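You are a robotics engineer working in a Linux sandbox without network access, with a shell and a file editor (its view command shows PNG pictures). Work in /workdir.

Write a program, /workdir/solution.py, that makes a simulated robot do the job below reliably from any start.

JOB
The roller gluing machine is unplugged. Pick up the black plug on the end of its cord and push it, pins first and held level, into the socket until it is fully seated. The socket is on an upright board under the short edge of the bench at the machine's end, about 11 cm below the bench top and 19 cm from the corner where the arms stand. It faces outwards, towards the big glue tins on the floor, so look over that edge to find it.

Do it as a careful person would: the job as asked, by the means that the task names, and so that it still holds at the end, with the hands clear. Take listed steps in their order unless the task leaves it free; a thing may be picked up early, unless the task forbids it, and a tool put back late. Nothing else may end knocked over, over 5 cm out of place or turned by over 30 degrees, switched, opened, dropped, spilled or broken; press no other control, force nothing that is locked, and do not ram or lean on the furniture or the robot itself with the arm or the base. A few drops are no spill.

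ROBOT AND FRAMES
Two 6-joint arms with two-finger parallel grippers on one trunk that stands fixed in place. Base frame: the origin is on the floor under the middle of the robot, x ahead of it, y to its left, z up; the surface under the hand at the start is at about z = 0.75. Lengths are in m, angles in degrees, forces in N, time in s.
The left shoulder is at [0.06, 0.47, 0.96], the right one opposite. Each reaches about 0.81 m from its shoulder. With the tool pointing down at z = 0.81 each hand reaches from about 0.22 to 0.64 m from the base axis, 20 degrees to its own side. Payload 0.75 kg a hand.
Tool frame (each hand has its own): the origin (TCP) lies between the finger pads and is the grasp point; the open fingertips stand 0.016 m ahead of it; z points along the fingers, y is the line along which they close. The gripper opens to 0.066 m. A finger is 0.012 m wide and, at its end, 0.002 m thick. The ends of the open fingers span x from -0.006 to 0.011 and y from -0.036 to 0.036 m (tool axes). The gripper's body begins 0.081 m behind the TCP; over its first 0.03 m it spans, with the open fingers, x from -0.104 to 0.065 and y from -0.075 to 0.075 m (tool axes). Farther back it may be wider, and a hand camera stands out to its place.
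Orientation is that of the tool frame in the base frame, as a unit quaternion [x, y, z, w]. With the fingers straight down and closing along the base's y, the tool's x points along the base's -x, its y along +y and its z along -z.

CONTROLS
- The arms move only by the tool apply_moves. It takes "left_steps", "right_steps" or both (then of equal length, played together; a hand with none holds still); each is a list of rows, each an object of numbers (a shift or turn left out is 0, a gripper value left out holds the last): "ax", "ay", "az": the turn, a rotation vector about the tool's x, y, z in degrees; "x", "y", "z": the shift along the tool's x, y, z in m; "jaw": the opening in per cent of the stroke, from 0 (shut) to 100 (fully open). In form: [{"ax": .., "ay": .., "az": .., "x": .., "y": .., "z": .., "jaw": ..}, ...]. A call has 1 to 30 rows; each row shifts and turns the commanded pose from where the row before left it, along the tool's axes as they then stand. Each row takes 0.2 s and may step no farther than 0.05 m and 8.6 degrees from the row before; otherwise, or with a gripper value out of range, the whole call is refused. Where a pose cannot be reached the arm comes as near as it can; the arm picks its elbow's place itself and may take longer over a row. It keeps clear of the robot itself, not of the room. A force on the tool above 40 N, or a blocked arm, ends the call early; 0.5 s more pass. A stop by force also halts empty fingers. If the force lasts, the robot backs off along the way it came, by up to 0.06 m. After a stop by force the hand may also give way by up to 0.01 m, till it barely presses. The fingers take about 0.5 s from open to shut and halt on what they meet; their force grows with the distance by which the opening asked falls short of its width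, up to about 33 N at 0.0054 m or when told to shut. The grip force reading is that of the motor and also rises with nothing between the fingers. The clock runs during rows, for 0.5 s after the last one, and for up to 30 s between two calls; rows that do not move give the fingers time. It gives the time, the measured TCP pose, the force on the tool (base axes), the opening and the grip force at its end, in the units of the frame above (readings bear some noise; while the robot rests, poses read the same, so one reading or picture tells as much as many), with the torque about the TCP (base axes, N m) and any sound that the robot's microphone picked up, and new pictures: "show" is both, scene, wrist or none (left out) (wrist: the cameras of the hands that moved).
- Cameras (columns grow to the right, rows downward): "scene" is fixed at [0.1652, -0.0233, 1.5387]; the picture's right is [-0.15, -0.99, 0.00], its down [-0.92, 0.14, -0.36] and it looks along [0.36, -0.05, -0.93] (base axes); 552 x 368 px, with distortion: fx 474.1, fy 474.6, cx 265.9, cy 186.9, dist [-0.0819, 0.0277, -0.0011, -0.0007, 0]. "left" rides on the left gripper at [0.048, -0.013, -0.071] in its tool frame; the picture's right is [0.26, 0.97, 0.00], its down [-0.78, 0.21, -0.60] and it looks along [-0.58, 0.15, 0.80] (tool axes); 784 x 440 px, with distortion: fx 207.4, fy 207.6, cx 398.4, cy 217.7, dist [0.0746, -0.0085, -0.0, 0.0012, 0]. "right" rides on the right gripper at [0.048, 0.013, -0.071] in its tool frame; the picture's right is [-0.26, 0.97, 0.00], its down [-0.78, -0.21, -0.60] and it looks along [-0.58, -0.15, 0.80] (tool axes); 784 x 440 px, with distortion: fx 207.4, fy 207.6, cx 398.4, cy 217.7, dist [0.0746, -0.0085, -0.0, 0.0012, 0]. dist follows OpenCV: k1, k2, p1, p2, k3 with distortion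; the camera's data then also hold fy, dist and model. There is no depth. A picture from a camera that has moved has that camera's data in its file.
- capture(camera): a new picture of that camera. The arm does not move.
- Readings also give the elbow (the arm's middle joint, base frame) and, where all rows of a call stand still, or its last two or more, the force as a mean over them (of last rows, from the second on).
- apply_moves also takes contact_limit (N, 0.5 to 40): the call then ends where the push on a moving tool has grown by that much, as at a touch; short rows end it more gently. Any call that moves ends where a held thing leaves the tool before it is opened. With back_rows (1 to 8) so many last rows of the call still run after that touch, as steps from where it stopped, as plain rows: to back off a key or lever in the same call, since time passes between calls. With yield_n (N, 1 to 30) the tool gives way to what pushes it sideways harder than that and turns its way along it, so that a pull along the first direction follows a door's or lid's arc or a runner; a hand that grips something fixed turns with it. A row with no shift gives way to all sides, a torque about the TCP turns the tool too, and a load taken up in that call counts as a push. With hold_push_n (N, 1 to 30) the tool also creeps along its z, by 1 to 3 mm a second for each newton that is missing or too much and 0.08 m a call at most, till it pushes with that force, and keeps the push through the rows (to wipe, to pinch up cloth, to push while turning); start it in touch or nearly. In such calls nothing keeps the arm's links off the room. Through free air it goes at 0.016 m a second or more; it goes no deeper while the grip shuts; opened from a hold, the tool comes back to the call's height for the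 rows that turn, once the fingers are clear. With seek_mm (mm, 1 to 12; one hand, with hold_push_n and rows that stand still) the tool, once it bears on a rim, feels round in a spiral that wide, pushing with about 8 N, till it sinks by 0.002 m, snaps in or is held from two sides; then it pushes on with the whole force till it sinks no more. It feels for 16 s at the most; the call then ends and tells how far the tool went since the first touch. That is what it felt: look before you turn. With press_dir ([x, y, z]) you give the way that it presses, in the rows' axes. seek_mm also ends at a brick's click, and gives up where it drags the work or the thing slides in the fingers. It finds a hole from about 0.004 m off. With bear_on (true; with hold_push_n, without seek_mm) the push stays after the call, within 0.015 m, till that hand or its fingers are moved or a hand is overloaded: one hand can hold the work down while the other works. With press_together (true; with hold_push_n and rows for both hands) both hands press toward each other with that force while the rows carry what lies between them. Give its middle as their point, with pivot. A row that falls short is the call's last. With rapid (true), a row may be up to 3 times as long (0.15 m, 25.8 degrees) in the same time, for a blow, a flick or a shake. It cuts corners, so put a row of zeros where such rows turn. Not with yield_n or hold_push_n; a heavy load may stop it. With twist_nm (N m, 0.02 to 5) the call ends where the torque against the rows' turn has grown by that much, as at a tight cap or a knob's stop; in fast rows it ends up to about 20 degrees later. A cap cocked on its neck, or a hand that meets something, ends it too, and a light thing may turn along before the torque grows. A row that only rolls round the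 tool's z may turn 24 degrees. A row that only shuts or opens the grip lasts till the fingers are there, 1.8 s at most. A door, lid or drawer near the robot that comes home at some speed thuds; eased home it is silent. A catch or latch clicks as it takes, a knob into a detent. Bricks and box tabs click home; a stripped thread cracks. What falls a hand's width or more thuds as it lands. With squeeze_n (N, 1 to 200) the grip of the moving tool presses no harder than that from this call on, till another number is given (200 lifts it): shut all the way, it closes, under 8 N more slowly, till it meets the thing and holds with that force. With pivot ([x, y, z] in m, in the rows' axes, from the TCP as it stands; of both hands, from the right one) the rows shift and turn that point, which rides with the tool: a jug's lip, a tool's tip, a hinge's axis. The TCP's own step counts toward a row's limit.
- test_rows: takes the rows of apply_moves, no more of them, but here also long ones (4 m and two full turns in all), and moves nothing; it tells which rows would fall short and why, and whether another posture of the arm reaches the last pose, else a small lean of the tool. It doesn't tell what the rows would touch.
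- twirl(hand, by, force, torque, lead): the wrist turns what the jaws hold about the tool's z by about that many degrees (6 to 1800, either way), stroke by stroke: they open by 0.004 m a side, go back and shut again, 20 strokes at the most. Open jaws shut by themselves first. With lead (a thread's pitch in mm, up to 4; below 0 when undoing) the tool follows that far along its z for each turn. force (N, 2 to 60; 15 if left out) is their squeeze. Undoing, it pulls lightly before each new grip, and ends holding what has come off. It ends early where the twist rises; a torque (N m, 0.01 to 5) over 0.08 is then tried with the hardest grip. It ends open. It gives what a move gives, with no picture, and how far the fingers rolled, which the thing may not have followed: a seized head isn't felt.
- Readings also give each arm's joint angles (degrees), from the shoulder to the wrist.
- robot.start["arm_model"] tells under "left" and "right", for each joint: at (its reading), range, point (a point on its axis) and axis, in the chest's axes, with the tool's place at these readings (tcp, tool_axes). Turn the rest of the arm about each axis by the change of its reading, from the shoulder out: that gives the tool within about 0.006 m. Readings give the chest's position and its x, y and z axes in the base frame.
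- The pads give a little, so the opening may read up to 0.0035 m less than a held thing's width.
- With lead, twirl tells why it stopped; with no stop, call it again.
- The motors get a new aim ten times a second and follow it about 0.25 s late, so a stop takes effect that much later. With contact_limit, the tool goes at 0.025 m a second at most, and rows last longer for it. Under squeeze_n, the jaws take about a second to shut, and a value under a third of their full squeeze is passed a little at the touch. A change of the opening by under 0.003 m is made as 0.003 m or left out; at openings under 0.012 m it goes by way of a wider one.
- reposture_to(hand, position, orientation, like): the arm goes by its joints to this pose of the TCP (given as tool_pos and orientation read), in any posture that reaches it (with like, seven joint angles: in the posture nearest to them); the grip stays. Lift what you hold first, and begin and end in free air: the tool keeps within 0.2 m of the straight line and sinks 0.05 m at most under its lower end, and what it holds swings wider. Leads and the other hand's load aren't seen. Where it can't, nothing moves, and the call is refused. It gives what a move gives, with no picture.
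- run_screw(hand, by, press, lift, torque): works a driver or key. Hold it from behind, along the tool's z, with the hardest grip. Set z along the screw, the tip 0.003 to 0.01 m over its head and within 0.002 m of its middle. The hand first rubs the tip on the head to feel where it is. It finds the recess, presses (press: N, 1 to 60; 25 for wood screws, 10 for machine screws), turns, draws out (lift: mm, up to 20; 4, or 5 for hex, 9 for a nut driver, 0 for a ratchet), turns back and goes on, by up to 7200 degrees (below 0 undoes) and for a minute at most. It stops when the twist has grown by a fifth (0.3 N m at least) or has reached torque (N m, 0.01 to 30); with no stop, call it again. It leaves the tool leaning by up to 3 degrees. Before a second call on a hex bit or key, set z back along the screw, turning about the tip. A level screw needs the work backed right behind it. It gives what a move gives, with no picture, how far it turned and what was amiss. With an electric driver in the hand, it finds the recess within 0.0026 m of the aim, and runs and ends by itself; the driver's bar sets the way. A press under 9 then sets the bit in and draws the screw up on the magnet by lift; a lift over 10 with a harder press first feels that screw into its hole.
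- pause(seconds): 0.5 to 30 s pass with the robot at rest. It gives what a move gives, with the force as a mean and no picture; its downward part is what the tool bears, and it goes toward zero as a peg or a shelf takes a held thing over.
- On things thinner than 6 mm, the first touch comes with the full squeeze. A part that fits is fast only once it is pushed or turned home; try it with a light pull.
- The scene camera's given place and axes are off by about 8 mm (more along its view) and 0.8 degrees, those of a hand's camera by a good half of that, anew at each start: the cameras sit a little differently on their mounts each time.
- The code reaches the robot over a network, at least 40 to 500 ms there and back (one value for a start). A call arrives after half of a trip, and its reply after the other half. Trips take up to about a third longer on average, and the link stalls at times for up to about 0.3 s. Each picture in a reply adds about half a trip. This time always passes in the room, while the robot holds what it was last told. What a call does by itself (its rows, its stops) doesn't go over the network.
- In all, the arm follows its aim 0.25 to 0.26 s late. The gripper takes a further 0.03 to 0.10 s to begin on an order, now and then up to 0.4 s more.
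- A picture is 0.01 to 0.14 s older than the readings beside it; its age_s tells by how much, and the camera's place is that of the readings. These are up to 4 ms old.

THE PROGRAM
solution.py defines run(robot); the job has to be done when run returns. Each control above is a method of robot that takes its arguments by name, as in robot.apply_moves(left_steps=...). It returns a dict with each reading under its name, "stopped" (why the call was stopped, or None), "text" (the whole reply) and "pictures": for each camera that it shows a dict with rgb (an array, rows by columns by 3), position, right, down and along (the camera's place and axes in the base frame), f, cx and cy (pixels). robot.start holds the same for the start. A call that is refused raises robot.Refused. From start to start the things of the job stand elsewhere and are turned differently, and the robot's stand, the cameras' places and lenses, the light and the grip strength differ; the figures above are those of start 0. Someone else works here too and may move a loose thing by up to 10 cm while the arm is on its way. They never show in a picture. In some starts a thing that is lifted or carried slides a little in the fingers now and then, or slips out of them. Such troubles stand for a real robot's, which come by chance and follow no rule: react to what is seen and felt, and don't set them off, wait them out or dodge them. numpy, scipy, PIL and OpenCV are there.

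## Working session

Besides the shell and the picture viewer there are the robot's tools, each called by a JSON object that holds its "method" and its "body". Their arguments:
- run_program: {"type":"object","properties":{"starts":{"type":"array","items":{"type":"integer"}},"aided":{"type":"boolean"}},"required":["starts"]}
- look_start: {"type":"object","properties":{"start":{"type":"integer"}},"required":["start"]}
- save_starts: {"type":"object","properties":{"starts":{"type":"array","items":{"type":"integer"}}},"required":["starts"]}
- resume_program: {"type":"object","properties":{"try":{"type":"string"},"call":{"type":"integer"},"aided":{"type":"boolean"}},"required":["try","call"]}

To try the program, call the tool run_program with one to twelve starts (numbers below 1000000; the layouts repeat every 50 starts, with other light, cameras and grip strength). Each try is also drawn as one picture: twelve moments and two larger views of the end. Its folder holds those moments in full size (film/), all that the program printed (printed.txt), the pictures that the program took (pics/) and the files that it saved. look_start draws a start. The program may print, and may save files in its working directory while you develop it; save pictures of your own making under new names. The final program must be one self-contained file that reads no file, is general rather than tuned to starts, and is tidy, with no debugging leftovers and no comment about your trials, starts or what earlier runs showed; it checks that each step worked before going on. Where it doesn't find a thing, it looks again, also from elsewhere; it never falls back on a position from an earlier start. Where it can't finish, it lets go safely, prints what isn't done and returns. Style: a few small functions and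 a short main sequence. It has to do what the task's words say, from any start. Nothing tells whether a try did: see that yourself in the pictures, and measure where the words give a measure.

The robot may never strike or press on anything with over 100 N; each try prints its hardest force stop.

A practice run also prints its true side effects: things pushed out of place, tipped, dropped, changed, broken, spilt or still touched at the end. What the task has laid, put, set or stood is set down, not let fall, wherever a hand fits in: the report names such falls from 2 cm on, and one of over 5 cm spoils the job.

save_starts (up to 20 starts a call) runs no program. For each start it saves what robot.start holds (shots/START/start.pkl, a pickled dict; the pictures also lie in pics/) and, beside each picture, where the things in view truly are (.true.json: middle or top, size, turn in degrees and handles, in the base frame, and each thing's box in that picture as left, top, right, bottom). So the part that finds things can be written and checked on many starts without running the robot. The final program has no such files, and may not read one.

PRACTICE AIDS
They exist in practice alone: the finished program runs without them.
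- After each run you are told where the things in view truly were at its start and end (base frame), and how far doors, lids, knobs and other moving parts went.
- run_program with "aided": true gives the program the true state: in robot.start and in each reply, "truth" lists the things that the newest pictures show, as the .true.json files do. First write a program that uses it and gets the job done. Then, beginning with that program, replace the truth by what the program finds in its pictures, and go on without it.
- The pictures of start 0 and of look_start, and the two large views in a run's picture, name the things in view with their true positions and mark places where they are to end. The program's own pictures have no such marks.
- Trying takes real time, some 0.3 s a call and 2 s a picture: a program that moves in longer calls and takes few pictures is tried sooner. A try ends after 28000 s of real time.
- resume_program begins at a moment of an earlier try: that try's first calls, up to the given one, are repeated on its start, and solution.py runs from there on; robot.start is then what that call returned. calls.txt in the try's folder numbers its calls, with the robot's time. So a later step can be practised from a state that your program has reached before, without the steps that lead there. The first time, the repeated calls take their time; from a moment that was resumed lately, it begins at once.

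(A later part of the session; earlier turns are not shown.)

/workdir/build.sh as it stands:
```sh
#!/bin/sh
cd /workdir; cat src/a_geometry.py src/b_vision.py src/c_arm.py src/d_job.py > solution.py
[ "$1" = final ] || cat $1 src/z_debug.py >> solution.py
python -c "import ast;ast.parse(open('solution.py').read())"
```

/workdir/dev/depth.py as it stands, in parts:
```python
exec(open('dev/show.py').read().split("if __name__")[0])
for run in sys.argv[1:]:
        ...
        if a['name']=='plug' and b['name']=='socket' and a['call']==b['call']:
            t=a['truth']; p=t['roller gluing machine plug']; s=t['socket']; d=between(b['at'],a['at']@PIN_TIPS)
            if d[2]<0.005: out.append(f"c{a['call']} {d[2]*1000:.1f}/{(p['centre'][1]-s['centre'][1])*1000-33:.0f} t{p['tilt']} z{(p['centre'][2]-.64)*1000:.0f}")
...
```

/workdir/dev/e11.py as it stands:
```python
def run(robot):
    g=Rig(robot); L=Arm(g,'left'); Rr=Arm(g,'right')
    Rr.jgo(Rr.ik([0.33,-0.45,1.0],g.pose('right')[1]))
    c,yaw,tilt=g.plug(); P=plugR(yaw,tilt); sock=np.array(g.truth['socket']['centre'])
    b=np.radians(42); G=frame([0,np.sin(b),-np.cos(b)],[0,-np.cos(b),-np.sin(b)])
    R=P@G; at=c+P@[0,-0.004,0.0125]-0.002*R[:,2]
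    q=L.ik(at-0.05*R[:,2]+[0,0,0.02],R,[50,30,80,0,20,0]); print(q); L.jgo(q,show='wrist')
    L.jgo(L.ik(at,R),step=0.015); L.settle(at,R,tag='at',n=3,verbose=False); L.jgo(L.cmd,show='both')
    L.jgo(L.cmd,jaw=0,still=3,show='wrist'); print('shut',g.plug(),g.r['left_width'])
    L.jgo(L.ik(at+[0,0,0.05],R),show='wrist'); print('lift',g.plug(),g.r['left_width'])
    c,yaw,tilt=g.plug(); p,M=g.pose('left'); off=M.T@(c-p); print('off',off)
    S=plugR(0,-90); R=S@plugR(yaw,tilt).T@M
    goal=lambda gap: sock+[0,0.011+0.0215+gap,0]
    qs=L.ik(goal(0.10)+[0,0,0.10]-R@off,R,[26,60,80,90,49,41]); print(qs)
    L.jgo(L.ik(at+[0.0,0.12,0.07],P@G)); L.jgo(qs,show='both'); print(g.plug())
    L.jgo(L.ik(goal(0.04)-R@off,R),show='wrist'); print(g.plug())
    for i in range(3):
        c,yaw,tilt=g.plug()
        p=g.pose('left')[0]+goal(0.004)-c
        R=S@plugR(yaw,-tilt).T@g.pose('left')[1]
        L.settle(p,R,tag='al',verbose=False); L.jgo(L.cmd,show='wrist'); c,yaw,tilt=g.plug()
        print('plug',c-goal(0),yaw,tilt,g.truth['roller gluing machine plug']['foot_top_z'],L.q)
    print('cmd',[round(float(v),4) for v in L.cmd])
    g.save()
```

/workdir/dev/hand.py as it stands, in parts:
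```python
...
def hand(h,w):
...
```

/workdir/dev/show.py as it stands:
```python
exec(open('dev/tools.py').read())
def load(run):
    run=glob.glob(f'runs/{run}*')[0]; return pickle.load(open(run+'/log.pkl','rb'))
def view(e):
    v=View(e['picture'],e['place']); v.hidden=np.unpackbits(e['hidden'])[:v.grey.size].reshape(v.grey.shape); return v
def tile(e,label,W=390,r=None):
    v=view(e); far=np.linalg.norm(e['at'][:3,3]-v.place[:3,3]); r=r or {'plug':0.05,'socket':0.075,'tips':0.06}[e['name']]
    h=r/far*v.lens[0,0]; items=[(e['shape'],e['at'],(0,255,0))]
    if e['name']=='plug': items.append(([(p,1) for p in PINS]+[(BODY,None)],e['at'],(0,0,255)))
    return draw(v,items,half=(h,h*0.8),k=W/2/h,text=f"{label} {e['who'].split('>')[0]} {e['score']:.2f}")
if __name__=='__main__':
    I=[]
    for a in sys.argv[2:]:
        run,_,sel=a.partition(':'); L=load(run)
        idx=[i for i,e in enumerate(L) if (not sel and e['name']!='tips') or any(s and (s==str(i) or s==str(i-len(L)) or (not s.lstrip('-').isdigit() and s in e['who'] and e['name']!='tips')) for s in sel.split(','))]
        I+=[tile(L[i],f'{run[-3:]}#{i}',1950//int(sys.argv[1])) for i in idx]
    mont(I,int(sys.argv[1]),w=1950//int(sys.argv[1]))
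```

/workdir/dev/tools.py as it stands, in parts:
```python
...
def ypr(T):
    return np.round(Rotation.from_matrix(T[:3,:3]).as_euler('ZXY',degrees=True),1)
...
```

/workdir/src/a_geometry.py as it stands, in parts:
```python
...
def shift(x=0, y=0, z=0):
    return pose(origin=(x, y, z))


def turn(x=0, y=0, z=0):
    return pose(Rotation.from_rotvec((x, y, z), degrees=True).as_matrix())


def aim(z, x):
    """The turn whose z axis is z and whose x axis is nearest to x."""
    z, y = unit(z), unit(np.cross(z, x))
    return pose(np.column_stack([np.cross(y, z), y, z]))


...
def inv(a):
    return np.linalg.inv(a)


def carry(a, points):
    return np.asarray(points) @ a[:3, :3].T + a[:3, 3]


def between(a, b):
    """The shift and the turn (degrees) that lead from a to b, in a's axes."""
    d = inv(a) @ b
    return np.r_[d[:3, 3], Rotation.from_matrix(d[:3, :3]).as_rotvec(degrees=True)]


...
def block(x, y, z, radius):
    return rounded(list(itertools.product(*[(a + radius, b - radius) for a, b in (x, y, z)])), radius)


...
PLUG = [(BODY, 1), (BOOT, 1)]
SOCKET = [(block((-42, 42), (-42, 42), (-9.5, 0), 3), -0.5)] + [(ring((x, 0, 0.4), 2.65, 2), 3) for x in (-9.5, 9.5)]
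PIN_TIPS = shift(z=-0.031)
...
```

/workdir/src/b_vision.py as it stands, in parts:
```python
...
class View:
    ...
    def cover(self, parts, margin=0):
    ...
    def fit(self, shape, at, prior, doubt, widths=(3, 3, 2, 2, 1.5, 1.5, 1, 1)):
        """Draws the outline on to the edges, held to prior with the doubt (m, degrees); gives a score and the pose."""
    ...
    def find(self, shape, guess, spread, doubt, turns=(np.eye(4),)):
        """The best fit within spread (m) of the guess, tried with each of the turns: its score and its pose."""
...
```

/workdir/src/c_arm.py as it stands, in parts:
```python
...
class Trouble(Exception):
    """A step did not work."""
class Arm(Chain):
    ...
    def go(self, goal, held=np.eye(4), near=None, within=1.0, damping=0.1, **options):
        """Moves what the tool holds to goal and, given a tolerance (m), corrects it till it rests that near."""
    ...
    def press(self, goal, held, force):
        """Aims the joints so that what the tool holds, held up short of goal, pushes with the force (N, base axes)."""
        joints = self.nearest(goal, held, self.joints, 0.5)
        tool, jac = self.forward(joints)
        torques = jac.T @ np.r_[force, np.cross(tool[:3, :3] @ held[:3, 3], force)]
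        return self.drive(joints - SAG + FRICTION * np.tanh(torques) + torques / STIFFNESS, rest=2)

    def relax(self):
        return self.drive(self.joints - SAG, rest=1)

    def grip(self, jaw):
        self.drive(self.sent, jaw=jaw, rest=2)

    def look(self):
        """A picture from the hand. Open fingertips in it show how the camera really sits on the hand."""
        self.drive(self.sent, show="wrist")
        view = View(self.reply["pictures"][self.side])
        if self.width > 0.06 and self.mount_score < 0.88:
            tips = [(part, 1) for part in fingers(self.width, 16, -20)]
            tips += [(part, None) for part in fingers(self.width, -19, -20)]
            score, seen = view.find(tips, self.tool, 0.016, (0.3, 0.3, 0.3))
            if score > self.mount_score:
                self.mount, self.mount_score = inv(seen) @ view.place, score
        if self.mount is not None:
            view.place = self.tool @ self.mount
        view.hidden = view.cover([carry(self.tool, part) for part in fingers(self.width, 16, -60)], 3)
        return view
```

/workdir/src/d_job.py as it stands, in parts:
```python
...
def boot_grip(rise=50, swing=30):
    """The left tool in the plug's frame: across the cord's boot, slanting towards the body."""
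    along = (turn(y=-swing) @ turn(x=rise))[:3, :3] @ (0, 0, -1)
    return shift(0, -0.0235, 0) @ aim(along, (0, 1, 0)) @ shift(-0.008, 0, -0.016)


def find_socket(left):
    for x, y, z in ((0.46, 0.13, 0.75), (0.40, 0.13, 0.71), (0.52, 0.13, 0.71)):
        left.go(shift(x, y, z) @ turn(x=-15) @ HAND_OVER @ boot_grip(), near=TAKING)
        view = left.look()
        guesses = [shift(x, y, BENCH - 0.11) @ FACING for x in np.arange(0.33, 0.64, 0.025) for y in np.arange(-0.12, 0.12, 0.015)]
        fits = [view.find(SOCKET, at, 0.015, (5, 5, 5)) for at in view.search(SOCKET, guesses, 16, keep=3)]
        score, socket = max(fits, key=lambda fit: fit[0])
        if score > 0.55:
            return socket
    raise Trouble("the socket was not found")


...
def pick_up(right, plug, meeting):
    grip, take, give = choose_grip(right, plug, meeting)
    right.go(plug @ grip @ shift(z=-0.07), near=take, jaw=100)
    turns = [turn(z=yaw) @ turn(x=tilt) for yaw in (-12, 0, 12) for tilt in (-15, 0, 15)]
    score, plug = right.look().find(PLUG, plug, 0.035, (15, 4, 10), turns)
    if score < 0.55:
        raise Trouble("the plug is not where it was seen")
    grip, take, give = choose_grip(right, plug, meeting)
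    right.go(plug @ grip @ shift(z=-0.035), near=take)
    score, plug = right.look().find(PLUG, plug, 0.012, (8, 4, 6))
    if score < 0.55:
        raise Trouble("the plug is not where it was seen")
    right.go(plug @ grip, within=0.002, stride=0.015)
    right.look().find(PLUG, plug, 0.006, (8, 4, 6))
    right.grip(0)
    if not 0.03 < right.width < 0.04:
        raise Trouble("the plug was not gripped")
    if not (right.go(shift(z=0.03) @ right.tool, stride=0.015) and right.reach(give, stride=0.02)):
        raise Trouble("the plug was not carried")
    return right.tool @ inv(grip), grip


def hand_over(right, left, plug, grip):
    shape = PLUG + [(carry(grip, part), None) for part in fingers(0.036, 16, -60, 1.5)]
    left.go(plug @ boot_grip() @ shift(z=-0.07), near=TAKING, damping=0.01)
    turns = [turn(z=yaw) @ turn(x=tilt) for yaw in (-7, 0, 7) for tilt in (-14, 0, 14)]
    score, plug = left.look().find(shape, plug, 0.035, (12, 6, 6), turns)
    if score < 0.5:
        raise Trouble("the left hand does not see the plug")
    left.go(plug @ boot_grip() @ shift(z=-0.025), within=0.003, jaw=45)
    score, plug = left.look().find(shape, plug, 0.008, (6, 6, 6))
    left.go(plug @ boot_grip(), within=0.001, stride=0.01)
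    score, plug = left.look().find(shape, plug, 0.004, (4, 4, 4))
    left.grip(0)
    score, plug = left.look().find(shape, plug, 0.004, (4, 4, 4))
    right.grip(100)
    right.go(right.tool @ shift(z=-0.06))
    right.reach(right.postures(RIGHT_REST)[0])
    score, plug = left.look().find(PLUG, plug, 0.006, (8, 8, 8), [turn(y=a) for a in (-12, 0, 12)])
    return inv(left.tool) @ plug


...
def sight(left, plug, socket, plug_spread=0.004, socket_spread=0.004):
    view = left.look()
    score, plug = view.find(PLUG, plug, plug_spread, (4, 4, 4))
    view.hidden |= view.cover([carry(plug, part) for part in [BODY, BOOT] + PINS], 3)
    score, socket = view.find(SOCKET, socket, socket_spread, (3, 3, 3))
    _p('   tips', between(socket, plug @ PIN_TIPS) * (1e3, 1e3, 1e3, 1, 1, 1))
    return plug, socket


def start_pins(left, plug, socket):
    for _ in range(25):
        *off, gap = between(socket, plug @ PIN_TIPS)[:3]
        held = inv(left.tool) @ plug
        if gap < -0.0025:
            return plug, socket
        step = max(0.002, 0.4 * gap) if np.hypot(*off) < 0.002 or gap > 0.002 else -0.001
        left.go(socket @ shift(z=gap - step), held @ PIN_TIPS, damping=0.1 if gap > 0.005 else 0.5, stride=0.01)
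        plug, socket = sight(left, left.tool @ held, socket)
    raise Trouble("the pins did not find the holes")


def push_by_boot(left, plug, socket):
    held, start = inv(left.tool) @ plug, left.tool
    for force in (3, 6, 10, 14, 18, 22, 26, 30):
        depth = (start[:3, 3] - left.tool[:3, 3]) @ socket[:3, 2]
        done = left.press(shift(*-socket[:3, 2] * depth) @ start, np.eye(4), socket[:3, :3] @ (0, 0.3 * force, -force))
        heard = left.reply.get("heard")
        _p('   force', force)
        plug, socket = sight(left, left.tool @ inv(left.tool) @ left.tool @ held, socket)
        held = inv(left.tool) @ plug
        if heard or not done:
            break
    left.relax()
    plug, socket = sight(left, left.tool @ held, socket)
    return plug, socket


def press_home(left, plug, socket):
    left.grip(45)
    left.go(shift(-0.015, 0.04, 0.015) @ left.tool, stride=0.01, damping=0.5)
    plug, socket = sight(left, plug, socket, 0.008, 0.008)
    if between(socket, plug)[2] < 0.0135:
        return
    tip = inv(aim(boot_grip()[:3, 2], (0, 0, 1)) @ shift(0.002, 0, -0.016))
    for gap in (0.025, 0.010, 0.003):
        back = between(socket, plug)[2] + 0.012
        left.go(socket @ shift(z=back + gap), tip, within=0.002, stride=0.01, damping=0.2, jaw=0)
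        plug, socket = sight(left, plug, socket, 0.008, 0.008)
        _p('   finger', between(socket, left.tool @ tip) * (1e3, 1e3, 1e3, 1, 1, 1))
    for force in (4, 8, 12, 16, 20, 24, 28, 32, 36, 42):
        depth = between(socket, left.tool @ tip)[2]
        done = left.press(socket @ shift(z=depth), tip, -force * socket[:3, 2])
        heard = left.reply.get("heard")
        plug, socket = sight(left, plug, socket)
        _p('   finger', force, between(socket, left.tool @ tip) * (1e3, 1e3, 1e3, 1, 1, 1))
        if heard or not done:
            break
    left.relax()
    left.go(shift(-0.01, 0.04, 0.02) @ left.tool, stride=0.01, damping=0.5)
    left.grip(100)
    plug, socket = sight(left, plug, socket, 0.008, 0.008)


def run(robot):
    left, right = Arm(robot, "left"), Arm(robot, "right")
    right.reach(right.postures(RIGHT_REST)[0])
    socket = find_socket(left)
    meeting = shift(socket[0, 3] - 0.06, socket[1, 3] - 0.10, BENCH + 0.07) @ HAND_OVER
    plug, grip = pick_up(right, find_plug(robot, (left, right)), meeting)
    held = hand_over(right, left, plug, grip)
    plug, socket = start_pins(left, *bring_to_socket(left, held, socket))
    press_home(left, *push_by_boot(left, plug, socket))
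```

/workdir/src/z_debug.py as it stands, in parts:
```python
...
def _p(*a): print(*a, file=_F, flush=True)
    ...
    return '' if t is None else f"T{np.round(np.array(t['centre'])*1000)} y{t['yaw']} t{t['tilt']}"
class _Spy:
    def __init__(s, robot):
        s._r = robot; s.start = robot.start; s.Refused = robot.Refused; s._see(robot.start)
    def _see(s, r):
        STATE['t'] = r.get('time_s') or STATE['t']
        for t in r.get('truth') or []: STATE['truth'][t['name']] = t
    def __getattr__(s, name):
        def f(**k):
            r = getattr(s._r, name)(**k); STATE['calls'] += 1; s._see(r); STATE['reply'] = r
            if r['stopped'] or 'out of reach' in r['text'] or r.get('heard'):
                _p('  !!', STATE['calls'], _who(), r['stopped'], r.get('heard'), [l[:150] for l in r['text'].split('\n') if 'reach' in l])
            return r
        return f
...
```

View /tmp/a.png

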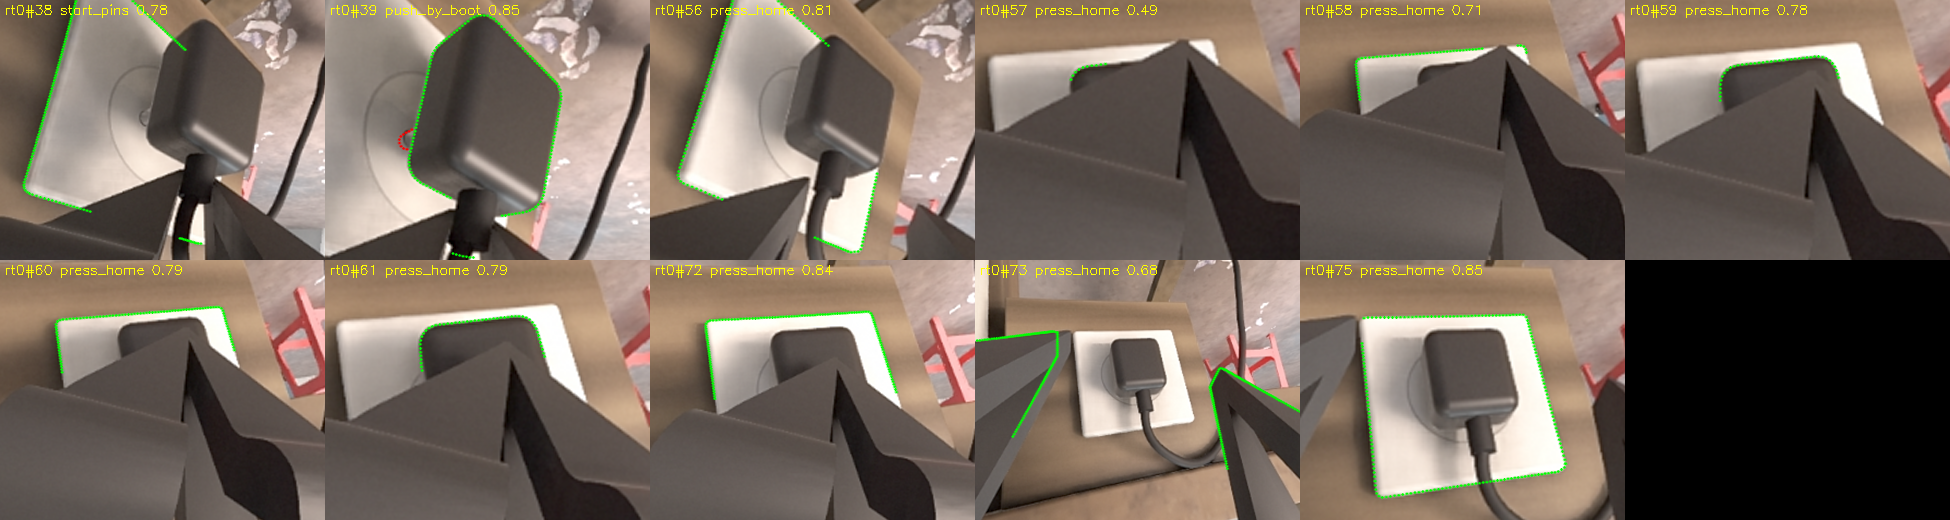

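```bash
cd /workdir && cat > /tmp/t.py <<'E'
exec(open('dev/show.py').read().split("if __name__")[0])
np.set_printoptions(precision=1)
for run in ('021_start0','022_start0','022_start5','022_start9'):
    L=load(run)
    print(run,'mounts:',[(e['call'],e['who'][:9],round(e['score'],2),(inv(e['at'])@e['place'])[:3,3].round(4).tolist()) for e in L if e['name']=='tips'])
    for a,b in zip(L,L[1:]):
        if a['name']=='plug' and b['name']=='socket' and 'press_home' in a['who'] and a['reply']['left_width']>0.02:
            v=view(a); keep=v.hidden.copy(); socket=b['guess']
            v.hidden=keep|v.cover([carry(socket,block((-20,20),(-45,22),(0,42),5))])
            s,socket=v.find(SOCKET,socket,0.008,(3,3,3)); v.hidden=keep
            fits=[v.fit(PLUG,at,at,(0.0005,0.001,0.003,2,2,2),(2,1.5,1,1)) for at in [socket@shift(z=z) for z in np.arange(0.012,0.03,0.003)]]
            sc,plug=max(fits,key=lambda f:f[0]); t=a['truth']
            print('  ',a['call'],round(s,2),round(sc,2),between(socket,plug@PIN_TIPS)*(1e3,1e3,1e3,1,1,1),'true',round((t['roller gluing machine plug']['centre'][1]-t['socket']['centre'][1])*1000-33), socket[:3,3]*1000,ypr(inv(turn(x=-90))@socket))
E
python /tmp/t.py
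```

```text
021_start0 mounts: [(3, 'find_sock', np.float64(0.7), [0.0515, -0.0128, -0.0746]), (6, 'pick_up>l', np.float64(0.87), [0.0478, 0.0151, -0.0819]), (8, 'pick_up>l', np.float64(0.85), [0.048, 0.015, -0.0818]), (12, 'pick_up>l', np.float64(0.88), [0.0479, 0.0152, -0.0818]), (17, 'hand_over', np.float64(0.79), [0.0514, -0.0127, -0.0745])]
   65 0.83 0.7 [-0.9 -4.7 -4.5 -2.6  2.   1.9] true -9 [517.3   6.5 626. ] [-1.2  4.3  2.6]
022_start0 mounts: [(3, 'find_sock', np.float64(0.69), [0.0515, -0.0126, -0.0747]), (6, 'pick_up>l', np.float64(0.86), [0.0479, 0.0152, -0.0819]), (8, 'pick_up>l', np.float64(0.85), [0.0479, 0.0152, -0.0818]), (11, 'pick_up>l', np.float64(0.87), [0.0479, 0.0152, -0.0819]), (16, 'hand_over', np.float64(0.79), [0.0515, -0.0126, -0.0746]), (86, 'press_hom', np.float64(0.68), [0.0491, -0.0091, -0.067])]
   65 0.78 0.78 [  0.1   0.8 -12.2  -1.5   0.    1.3] true -11 [523.2  11.5 634.3] [-2.8  3.2  1.7]
   86 0.83 0.65 [  0.2  -0.1 -19.9  -0.8   0.4   0.6] true -19 [523.6   7.8 636.5] [-3.5  2.1  1.7]
022_start5 mounts: [(3, 'find_sock', np.float64(0.53), [0.0475, -0.0135, -0.0748]), (6, 'pick_up>l', np.float64(0.91), [0.0425, 0.0133, -0.0666]), (16, 'hand_over', np.float64(0.83), [0.0472, -0.0137, -0.0747]), (81, 'press_hom', np.float64(0.51), [0.0452, -0.0103, -0.0669])]
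   64 0.83 0.1 [-0.2  0.2 -3.2 -0.1  0.1 -0.3] true 117 [490.2   3.2 651. ] [ 3.2 -4.8 -2.5]
   81 0.83 0.09 [  0.   -1.  -23.1  -0.1  -0.2  -0.1] true 97 [489.6   4.7 649.1] [ 3.4 -4.8 -2.5]
022_start9 mounts: [(3, 'find_sock', np.float64(0.6), [0.0453, -0.0182, -0.0674]), (6, 'pick_up>l', np.float64(0.88), [0.0449, 0.0117, -0.0702]), (15, 'hand_over', np.float64(0.64), [0.0453, -0.0182, -0.0674]), (100, 'press_hom', np.float64(0.65), [0.0454, -0.0183, -0.0674])]
   69 0.76 0.68 [-0.6  3.3 -6.   0.5 -2.4  3. ] true -5 [515.9 -50.2 629.2] [-1.5  4.7  7.3]
   100 0.73 0.75 [  0.2   0.7 -16.3  -0.8  -0.1   0.9] true -14 [513.8 -45.9 628.8] [-1.6  3.1  6.7]
```

```bash
cd /workdir && python - <<'E'
p='src/c_arm.py'; s=open(p).read()
s=s.replace('''    def look(self):
        """A picture from the hand. Open fingertips in it show how the camera really sits on the hand."""''','''    def look(self, calibrate=False):
        """A picture from the hand. The open fingertips in it can show how the camera really sits on the hand."""''')
s=s.replace("if self.width > 0.06 and self.mount_score < 0.88:","if calibrate:")
open(p,'w').write(s)
p='src/d_job.py'; s=open(p).read()
s=s.replace("        view = left.look()\n        guesses","        view = left.look(calibrate=True)\n        guesses")
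s=s.replace("right.look().find(PLUG, plug, 0.035,","right.look(calibrate=True).find(PLUG, plug, 0.035,")
s=s.replace("left.look().find(shape, plug, 0.035,","left.look(calibrate=True).find(shape, plug, 0.035,")
a=s.index("def start_pins"); b=s.index("def run(robot)")
s=s[:a]+'''def start_pins(left, plug, socket):
    pushes = 0
    for _ in range(30):
        miss = between(socket, plug @ PIN_TIPS)
        off, gap, tilt = np.hypot(*miss[:2]), miss[2], np.hypot(*miss[3:5])
        held = inv(left.tool) @ plug
        pushes += gap < -0.002
        if tilt < 5 and gap < (-0.008 if pushes < 8 else -0.0055):
            return plug, socket
        if gap < -0.002:
            step = 0.004 if tilt < 4 else 0
        else:
            step = max(0.002, 0.4 * gap) if off < 0.002 or gap > 0.002 else -0.001
        left.go(socket @ shift(z=gap - step), held @ PIN_TIPS, damping=0.1 if gap > 0.005 else 0.5, stride=0.01)
        plug, socket = sight(left, left.tool @ held, socket)
    raise Trouble("the pins did not find the holes")


def inspect(left, socket):
    """The socket, and how far the back of the plug in it stands off its face."""
    view = left.look()
    fingers_only = view.hidden
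    view.hidden = view.hidden | view.cover([carry(socket, block((-20, 20), (-45, 22), (0, 42), 5))])
    score, socket = view.find(SOCKET, socket, 0.008, (3, 3, 3))
    view.hidden = fingers_only
    guesses = [socket @ shift(z=z) for z in np.arange(0.012, 0.03, 0.003)]
    score, plug = max((view.fit(PLUG, at, at, (0.0005, 0.001, 0.003, 2, 2, 2), (2, 1.5, 1, 1)) for at in guesses), key=lambda fit: fit[0])
    _p('   tips', round(score, 2), between(socket, plug @ PIN_TIPS) * (1e3, 1e3, 1e3, 1, 1, 1), _depth())
    return socket, between(socket, plug)[2] + 0.012


def let_go(left):
    left.relax()
    left.grip(45)
    left.go(shift(-0.015, 0.04, 0.015) @ left.tool, stride=0.01, damping=0.5)


def press_home(left, socket):
    tip = inv(aim(boot_grip()[:3, 2], (0, 0, 1)) @ shift(0.002, 0, -0.016))
    _checkpoint(left, socket)
    left.go(socket @ shift(0, -0.01, 0.065), tip, damping=0.2, jaw=100)
    socket, back = inspect(left, socket)
    for attempt in range(3):
        left.go(socket @ shift(z=back + 0.010), tip, stride=0.01, damping=0.2)
        socket, back = inspect(left, socket)
        left.grip(0)
        left.go(socket @ shift(z=back + 0.003), tip, within=0.002, stride=0.01, damping=0.2)
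        for force in (6, 12, 18, 24, 30, 36):
            depth = between(socket, left.tool @ tip)[2]
            done = left.press(socket @ shift(z=depth), tip, -force * socket[:3, 2])
            heard = left.reply.get("heard")
            _p('   finger', force, between(socket, left.tool @ tip) * (1e3, 1e3, 1e3, 1, 1, 1))
            if heard or not done:
                break
        left.relax()
        left.go(shift(-0.005, 0.025, 0.01) @ left.tool, stride=0.01, damping=0.5)
        left.grip(100)
        socket, back = inspect(left, socket)
        if heard:
            break


'''+s[b:]
s=s.replace("    press_home(left, *push_by_boot(left, plug, socket))\n","    let_go(left)\n    press_home(left, socket)\n")
s=s.replace("(1e3, 1e3, 1e3, 1, 1, 1))\n    return plug, socket","(1e3, 1e3, 1e3, 1, 1, 1), _depth())\n    return plug, socket")
open(p,'w').write(s)
p='src/z_debug.py'; s=open(p).read()
s=s.replace("class _Spy:",'''def _depth():
    t, s = STATE['truth'].get('roller gluing machine plug'), STATE['truth'].get('socket')
    return '' if not (t and s) else f"T{(t['centre'][1]-s['centre'][1])*1000-33:.0f}/{t['tilt']}"
def _checkpoint(arm, *more):
    pickle.dump(dict(call=STATE['calls'], arm={k: v for k, v in vars(arm).items() if k not in ('robot', 'reply')}, more=more), open(f"ckpt{STATE['calls']}.pkl", 'wb'))
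class _Spy:''')
open(p,'w').write(s)
E
./build.sh
```

```text
(no output)
```

{"method": "run_program", "body": {"starts": [1,2,3,4,5,9], "aided": true}}

```text
start 1: the program ran to its end; ended at 119 s after 69 calls; force stops 0; side effects: none; picture: runs/023_start1/film.png
truly, at the start (base frame, m): roller gluing machine plug middle [0.493, -0.085, 0.771], turned -123.0 degrees; socket middle [0.48, -0.002, 0.64], turned -180.0 degrees; wooden mallet middle [0.744, -0.316, 0.804], turned 151.0 degrees; white work tray middle [0.615, -0.385, 0.765], turned 90.0 degrees; tangle of rubber bands middle [0.665, -0.12, 0.769], turned 105.0 degrees; tangle of rubber bands middle [0.687, -0.204, 0.769], turned 105.0 degrees; tangle of rubber bands middle [0.709, -0.285, 0.769], turned 105.0 degrees
truly, at the end (base frame, m): roller gluing machine plug middle [0.48, 0.012, 0.64], turned 0.0 degrees; socket middle [0.48, -0.002, 0.64], turned -180.0 degrees; roller gluing machine cord middle [0.64, 0.022, 0.649]; tangle of rubber bands middle [0.665, -0.12, 0.769], turned 105.0 degrees; tangle of rubber bands middle [0.723, -0.105, 0.769], turned 105.0 degrees; rubber band tin middle [0.716, -0.195, 0.769], turned 105.0 degrees; white work tray middle [0.615, -0.385, 0.765], turned 90.0 degrees; batch card middle [0.602, -0.57, 0.759], turned 99.0 degrees; glued block of batch cards middle [0.598, -0.575, 0.755], turned 92.0 degrees; wooden mallet middle [0.744, -0.316, 0.804], turned 151.0 degrees; rubber stamp middle [0.595, -0.7, 0.79], turned 90.0 degrees; tangle of rubber bands middle [0.709, -0.285, 0.769], turned 105.0 degrees

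start 2: the program ran to its end; ended at 32 s after 16 calls; force stops 0; side effects: gluer plug is still touched; picture: runs/023_start2/film.png
truly, at the start (base frame, m): roller gluing machine plug middle [0.475, -0.037, 0.771], turned 89.0 degrees; socket middle [0.43, 0.048, 0.64], turned -180.0 degrees; wooden mallet middle [0.694, -0.266, 0.804], turned 151.0 degrees; tangle of rubber bands middle [0.615, -0.07, 0.769], turned 105.0 degrees; tangle of rubber bands middle [0.637, -0.154, 0.769], turned 105.0 degrees; white work tray middle [0.565, -0.335, 0.765], turned 90.0 degrees; tangle of rubber bands middle [0.659, -0.235, 0.769], turned 105.0 degrees; rubber band tin middle [0.666, -0.145, 0.769], turned 105.0 degrees; tangle of rubber bands middle [0.673, -0.055, 0.769], turned 105.0 degrees; tangle of rubber bands middle [0.695, -0.137, 0.769], turned 105.0 degrees; tangle of rubber bands middle [0.717, -0.219, 0.769], turned 105.0 degrees; glue pot lid middle [0.72, -0.359, 0.834], turned 90.0 degrees; yellow glue pot middle [0.72, -0.359, 0.793], turned 90.0 degrees; leather strip middle [0.768, -0.152, 0.751], turned 110.0 degrees; yellow pull ring middle [0.671, -0.409, 0.752], turned 98.0 degrees
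truly, at the end (base frame, m): roller gluing machine plug middle [0.394, -0.056, 0.83], turned -165.0 degrees; tangle of rubber bands middle [0.615, -0.07, 0.769], turned 105.0 degrees; roller gluing machine cord middle [0.556, 0.042, 0.653]; wooden mallet middle [0.694, -0.266, 0.804], turned 151.0 degrees; tangle of rubber bands middle [0.637, -0.154, 0.769], turned 105.0 degrees; tangle of rubber bands middle [0.673, -0.055, 0.769], turned 105.0 degrees; rubber band tin middle [0.666, -0.145, 0.769], turned 105.0 degrees; tangle of rubber bands middle [0.695, -0.137, 0.769], turned 105.0 degrees; tangle of rubber bands middle [0.659, -0.235, 0.769], turned 105.0 degrees; white work tray middle [0.565, -0.335, 0.765], turned 90.0 degrees; tangle of rubber bands middle [0.717, -0.219, 0.769], turned 105.0 degrees; leather strip middle [0.768, -0.152, 0.751], turned 110.0 degrees
un
    try: _run(_Spy(robot))
         ~~~~^^^^^^^^^^^^^
  File "solution.py", line 596, in run
    held = hand_over(right, left, plug, grip)
  File "solution.py", line 493, in hand_over
    raise Trouble("the left hand does not see the plug")
<run_path>.Trouble: the left hand does not see the plug

start 3: the program ran to its end; ended at 16 s after 6 calls; force stops 0; side effects: none; picture: runs/023_start3/film.png
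truly, at the start (base frame, m): roller gluing machine plug middle [0.443, -0.06, 0.766], turned -55.0 degrees; socket middle [0.48, -0.002, 0.64], turned -180.0 degrees; wooden mallet middle [0.744, -0.316, 0.804], turned 151.0 degrees; roller gluing machine cord middle [0.576, 0.002, 0.661]; tangle of rubber bands middle [0.665, -0.12, 0.769], turned 105.0 degrees
truly, at the end (base frame, m): roller gluing machine plug middle [0.443, -0.06, 0.766], turned -55.0 degrees; socket middle [0.48, -0.002, 0.64], turned -180.0 degrees; roller gluing machine cord middle [0.576, 0.002, 0.661]; tangle of rubber bands middle [0.665, -0.12, 0.769], turned 105.0 degrees; wooden mallet middle [0.744, -0.316, 0.804], turned 151.0 degrees; tangle of rubber bands middle [0.723, -0.105, 0.769], turned 105.0 degrees; tangle of rubber bands middle [0.687, -0.204, 0.769], turned 105.0 degrees; rubber band tin middle [0.716, -0.195, 0.769], turned 105.0 degrees; white work tray middle [0.615, -0.385, 0.765], turned 90.0 degrees; tangle of rubber bands middle [0.767, -0.269, 0.769], turned 105.0 degrees; red tin cap middle [0.344, 0.377, 0.359], turned 93.0 degrees
    plug, grip = pick_up(right, find_plug(robot, (left, right)), meeting)
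                 ~~~~~~~^^^^^^^^^^^^^^^^^^^^^^^^^^^^^^^^^^^^^^^^^^^^^^^^^
  File "solution.py", line 471, in pick_up
    raise Trouble("the plug is not where it was seen")
<run_path>.Trouble: the plug is not where it was seen

start 4: the program ran to its end; ended at 34 s after 12 calls; force stops 1, the hardest at 40 N; side effects: gluer plug is still touched; mallet is still touched; picture: runs/023_start4/film.png
truly, at the start (base frame, m): roller gluing machine plug middle [0.511, -0.056, 0.771], turned -125.0 degrees; socket middle [0.48, 0.048, 0.64], turned -180.0 degrees; wooden mallet middle [0.744, -0.266, 0.804], turned 151.0 degrees; tangle of rubber bands middle [0.665, -0.07, 0.769], turned 105.0 degrees; tangle of rubber bands middle [0.687, -0.154, 0.769], turned 105.0 degrees; white work tray middle [0.615, -0.335, 0.765], turned 90.0 degrees
truly, at the end (base frame, m): roller gluing machine plug middle [0.511, -0.058, 0.772], turned -135.0 degrees; socket middle [0.48, 0.048, 0.64], turned -180.0 degrees; tangle of rubber bands middle [0.665, -0.07, 0.769], turned 105.0 degrees; tangle of rubber bands middle [0.687, -0.154, 0.769], turned 105.0 degrees; tangle of rubber bands middle [0.723, -0.055, 0.769], turned 105.0 degrees; wooden mallet middle [0.742, -0.273, 0.803], turned 158.0 degrees; rubber band tin middle [0.716, -0.145, 0.769], turned 105.0 degrees; roller gluing machine cord middle [0.624, 0.058, 0.633]; tangle of rubber bands middle [0.745, -0.137, 0.769], turned 105.0 degrees; tangle of rubber bands middle [0.709, -0.235, 0.769], turned 105.0 degrees; white work tray middle [0.615, -0.335, 0.765], turned 90.0 degrees; tangle of rubber bands middle [0.767, -0.219, 0.769], turned 105.0 degrees; leather strip middle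 [0.803, -0.164, 0.751], turned 108.0 degrees; leather strip middle [0.818, -0.152, 0.751], turned 110.0 degrees; leather strip middle [0.827, -0.136, 0.751], turned 116.0 degrees; yellow glue pot middle [0.77, -0.359, 0.793], turned 90.0 degrees
 line 595, in run
    plug, grip = pick_up(right, find_plug(robot, (left, right)), meeting)
                 ~~~~~~~^^^^^^^^^^^^^^^^^^^^^^^^^^^^^^^^^^^^^^^^^^^^^^^^^
  File "solution.py", line 481, in pick_up
    raise Trouble("the plug was not gripped")
<run_path>.Trouble: the plug was not gripped

start 5: the program ran to its end; ended at 96 s after 68 calls; force stops 1, the hardest at 40 N; side effects: none; picture: runs/023_start5/film.png
truly, at the start (base frame, m): roller gluing machine plug middle [0.492, -0.132, 0.771], turned 168.0 degrees; socket middle [0.48, -0.002, 0.64], turned -180.0 degrees; wooden mallet middle [0.744, -0.316, 0.804], turned 151.0 degrees; white work tray middle [0.615, -0.385, 0.765], turned 90.0 degrees; tangle of rubber bands middle [0.687, -0.204, 0.769], turned 105.0 degrees; tangle of rubber bands middle [0.709, -0.285, 0.769], turned 105.0 degrees; tangle of rubber bands middle [0.665, -0.12, 0.769], turned 105.0 degrees; rubber band tin middle [0.716, -0.195, 0.769], turned 105.0 degrees; tangle of rubber bands middle [0.745, -0.187, 0.769], turned 105.0 degrees; glue pot lid middle [0.77, -0.409, 0.834], turned 90.0 degrees; tangle of rubber bands middle [0.767, -0.269, 0.769], turned 105.0 degrees; tangle of rubber bands middle [0.723, -0.105, 0.769], turned 105.0 degrees; batch card middle [0.602, -0.57, 0.759], turned 99.0 degrees; glued block of batch cards middle [0.598, -0.575, 0.755], turned 92.0 degrees; yellow glue pot middle [0.77, -0.409, 0.793], turned 90.0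 degrees; yellow pull ring middle [0.721, -0.459, 0.752], turned 98.0 degrees
truly, at the end (base frame, m): roller gluing machine plug middle [0.48, 0.013, 0.64], turned 1.0 degrees; socket middle [0.48, -0.002, 0.64], turned -180.0 degrees; roller gluing machine cord middle [0.701, -0.003, 0.575]; tangle of rubber bands middle [0.665, -0.12, 0.769], turned 105.0 degrees; tangle of rubber bands middle [0.723, -0.105, 0.769], turned 105.0 degrees; rubber band tin middle [0.716, -0.195, 0.769], turned 105.0 degrees; tangle of rubber bands middle [0.745, -0.187, 0.769], turned 105.0 degrees; wooden mallet middle [0.744, -0.316, 0.804], turned 151.0 degrees; white work tray middle [0.615, -0.385, 0.765], turned 90.0 degrees; batch card middle [0.602, -0.57, 0.759], turned 99.0 degrees; glued block of batch cards middle [0.598, -0.575, 0.755], turned 92.0 degrees; tangle of rubber bands middle [0.709, -0.285, 0.769], turned 105.0 degrees; rubber stamp middle [0.595, -0.7, 0.79], turned 90.0 degrees; tangle of rubber bands middle [0.767, -0.269, 0.769], turned 105.0 degrees

start 9: the program ran to its end; ended at 131 s after 99 calls; force stops 0; side effects: gluer plug is still touched; gluer cord is still touched; picture: runs/023_start9/film.png
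truly, at the start (base frame, m): roller gluing machine plug middle [0.523, -0.135, 0.771], turned -85.0 degrees; socket middle [0.53, -0.052, 0.64], turned -180.0 degrees; wooden mallet middle [0.795, -0.366, 0.804], turned 151.0 degrees
truly, at the end (base frame, m): roller gluing machine plug middle [0.528, -0.021, 0.644], turned 6.0 degrees; socket middle [0.53, -0.052, 0.64], turned -180.0 degrees; roller gluing machine cord middle [0.657, -0.026, 0.69]; rubber band tin middle [0.766, -0.244, 0.769], turned 105.0 degrees; wooden mallet middle [0.795, -0.366, 0.804], turned 151.0 degrees; tangle of rubber bands middle [0.759, -0.334, 0.769], turned 105.0 degrees; white work tray middle [0.665, -0.435, 0.765], turned 90.0 degrees; tangle of rubber bands middle [0.817, -0.319, 0.769], turned 105.0 degrees; batch card middle [0.652, -0.62, 0.759], turned 99.0 degrees; glued block of batch cards middle [0.648, -0.625, 0.755], turned 92.0 degrees

    plug, socket = start_pins(left, *bring_to_socket(left, held, socket))
                   ~~~~~~~~~~^^^^^^^^^^^^^^^^^^^^^^^^^^^^^^^^^^^^^^^^^^^^
  File "solution.py", line 543, in start_pins
    raise Trouble("the pins did not find the holes")
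<run_path>.Trouble: the pins did not find the holes
```

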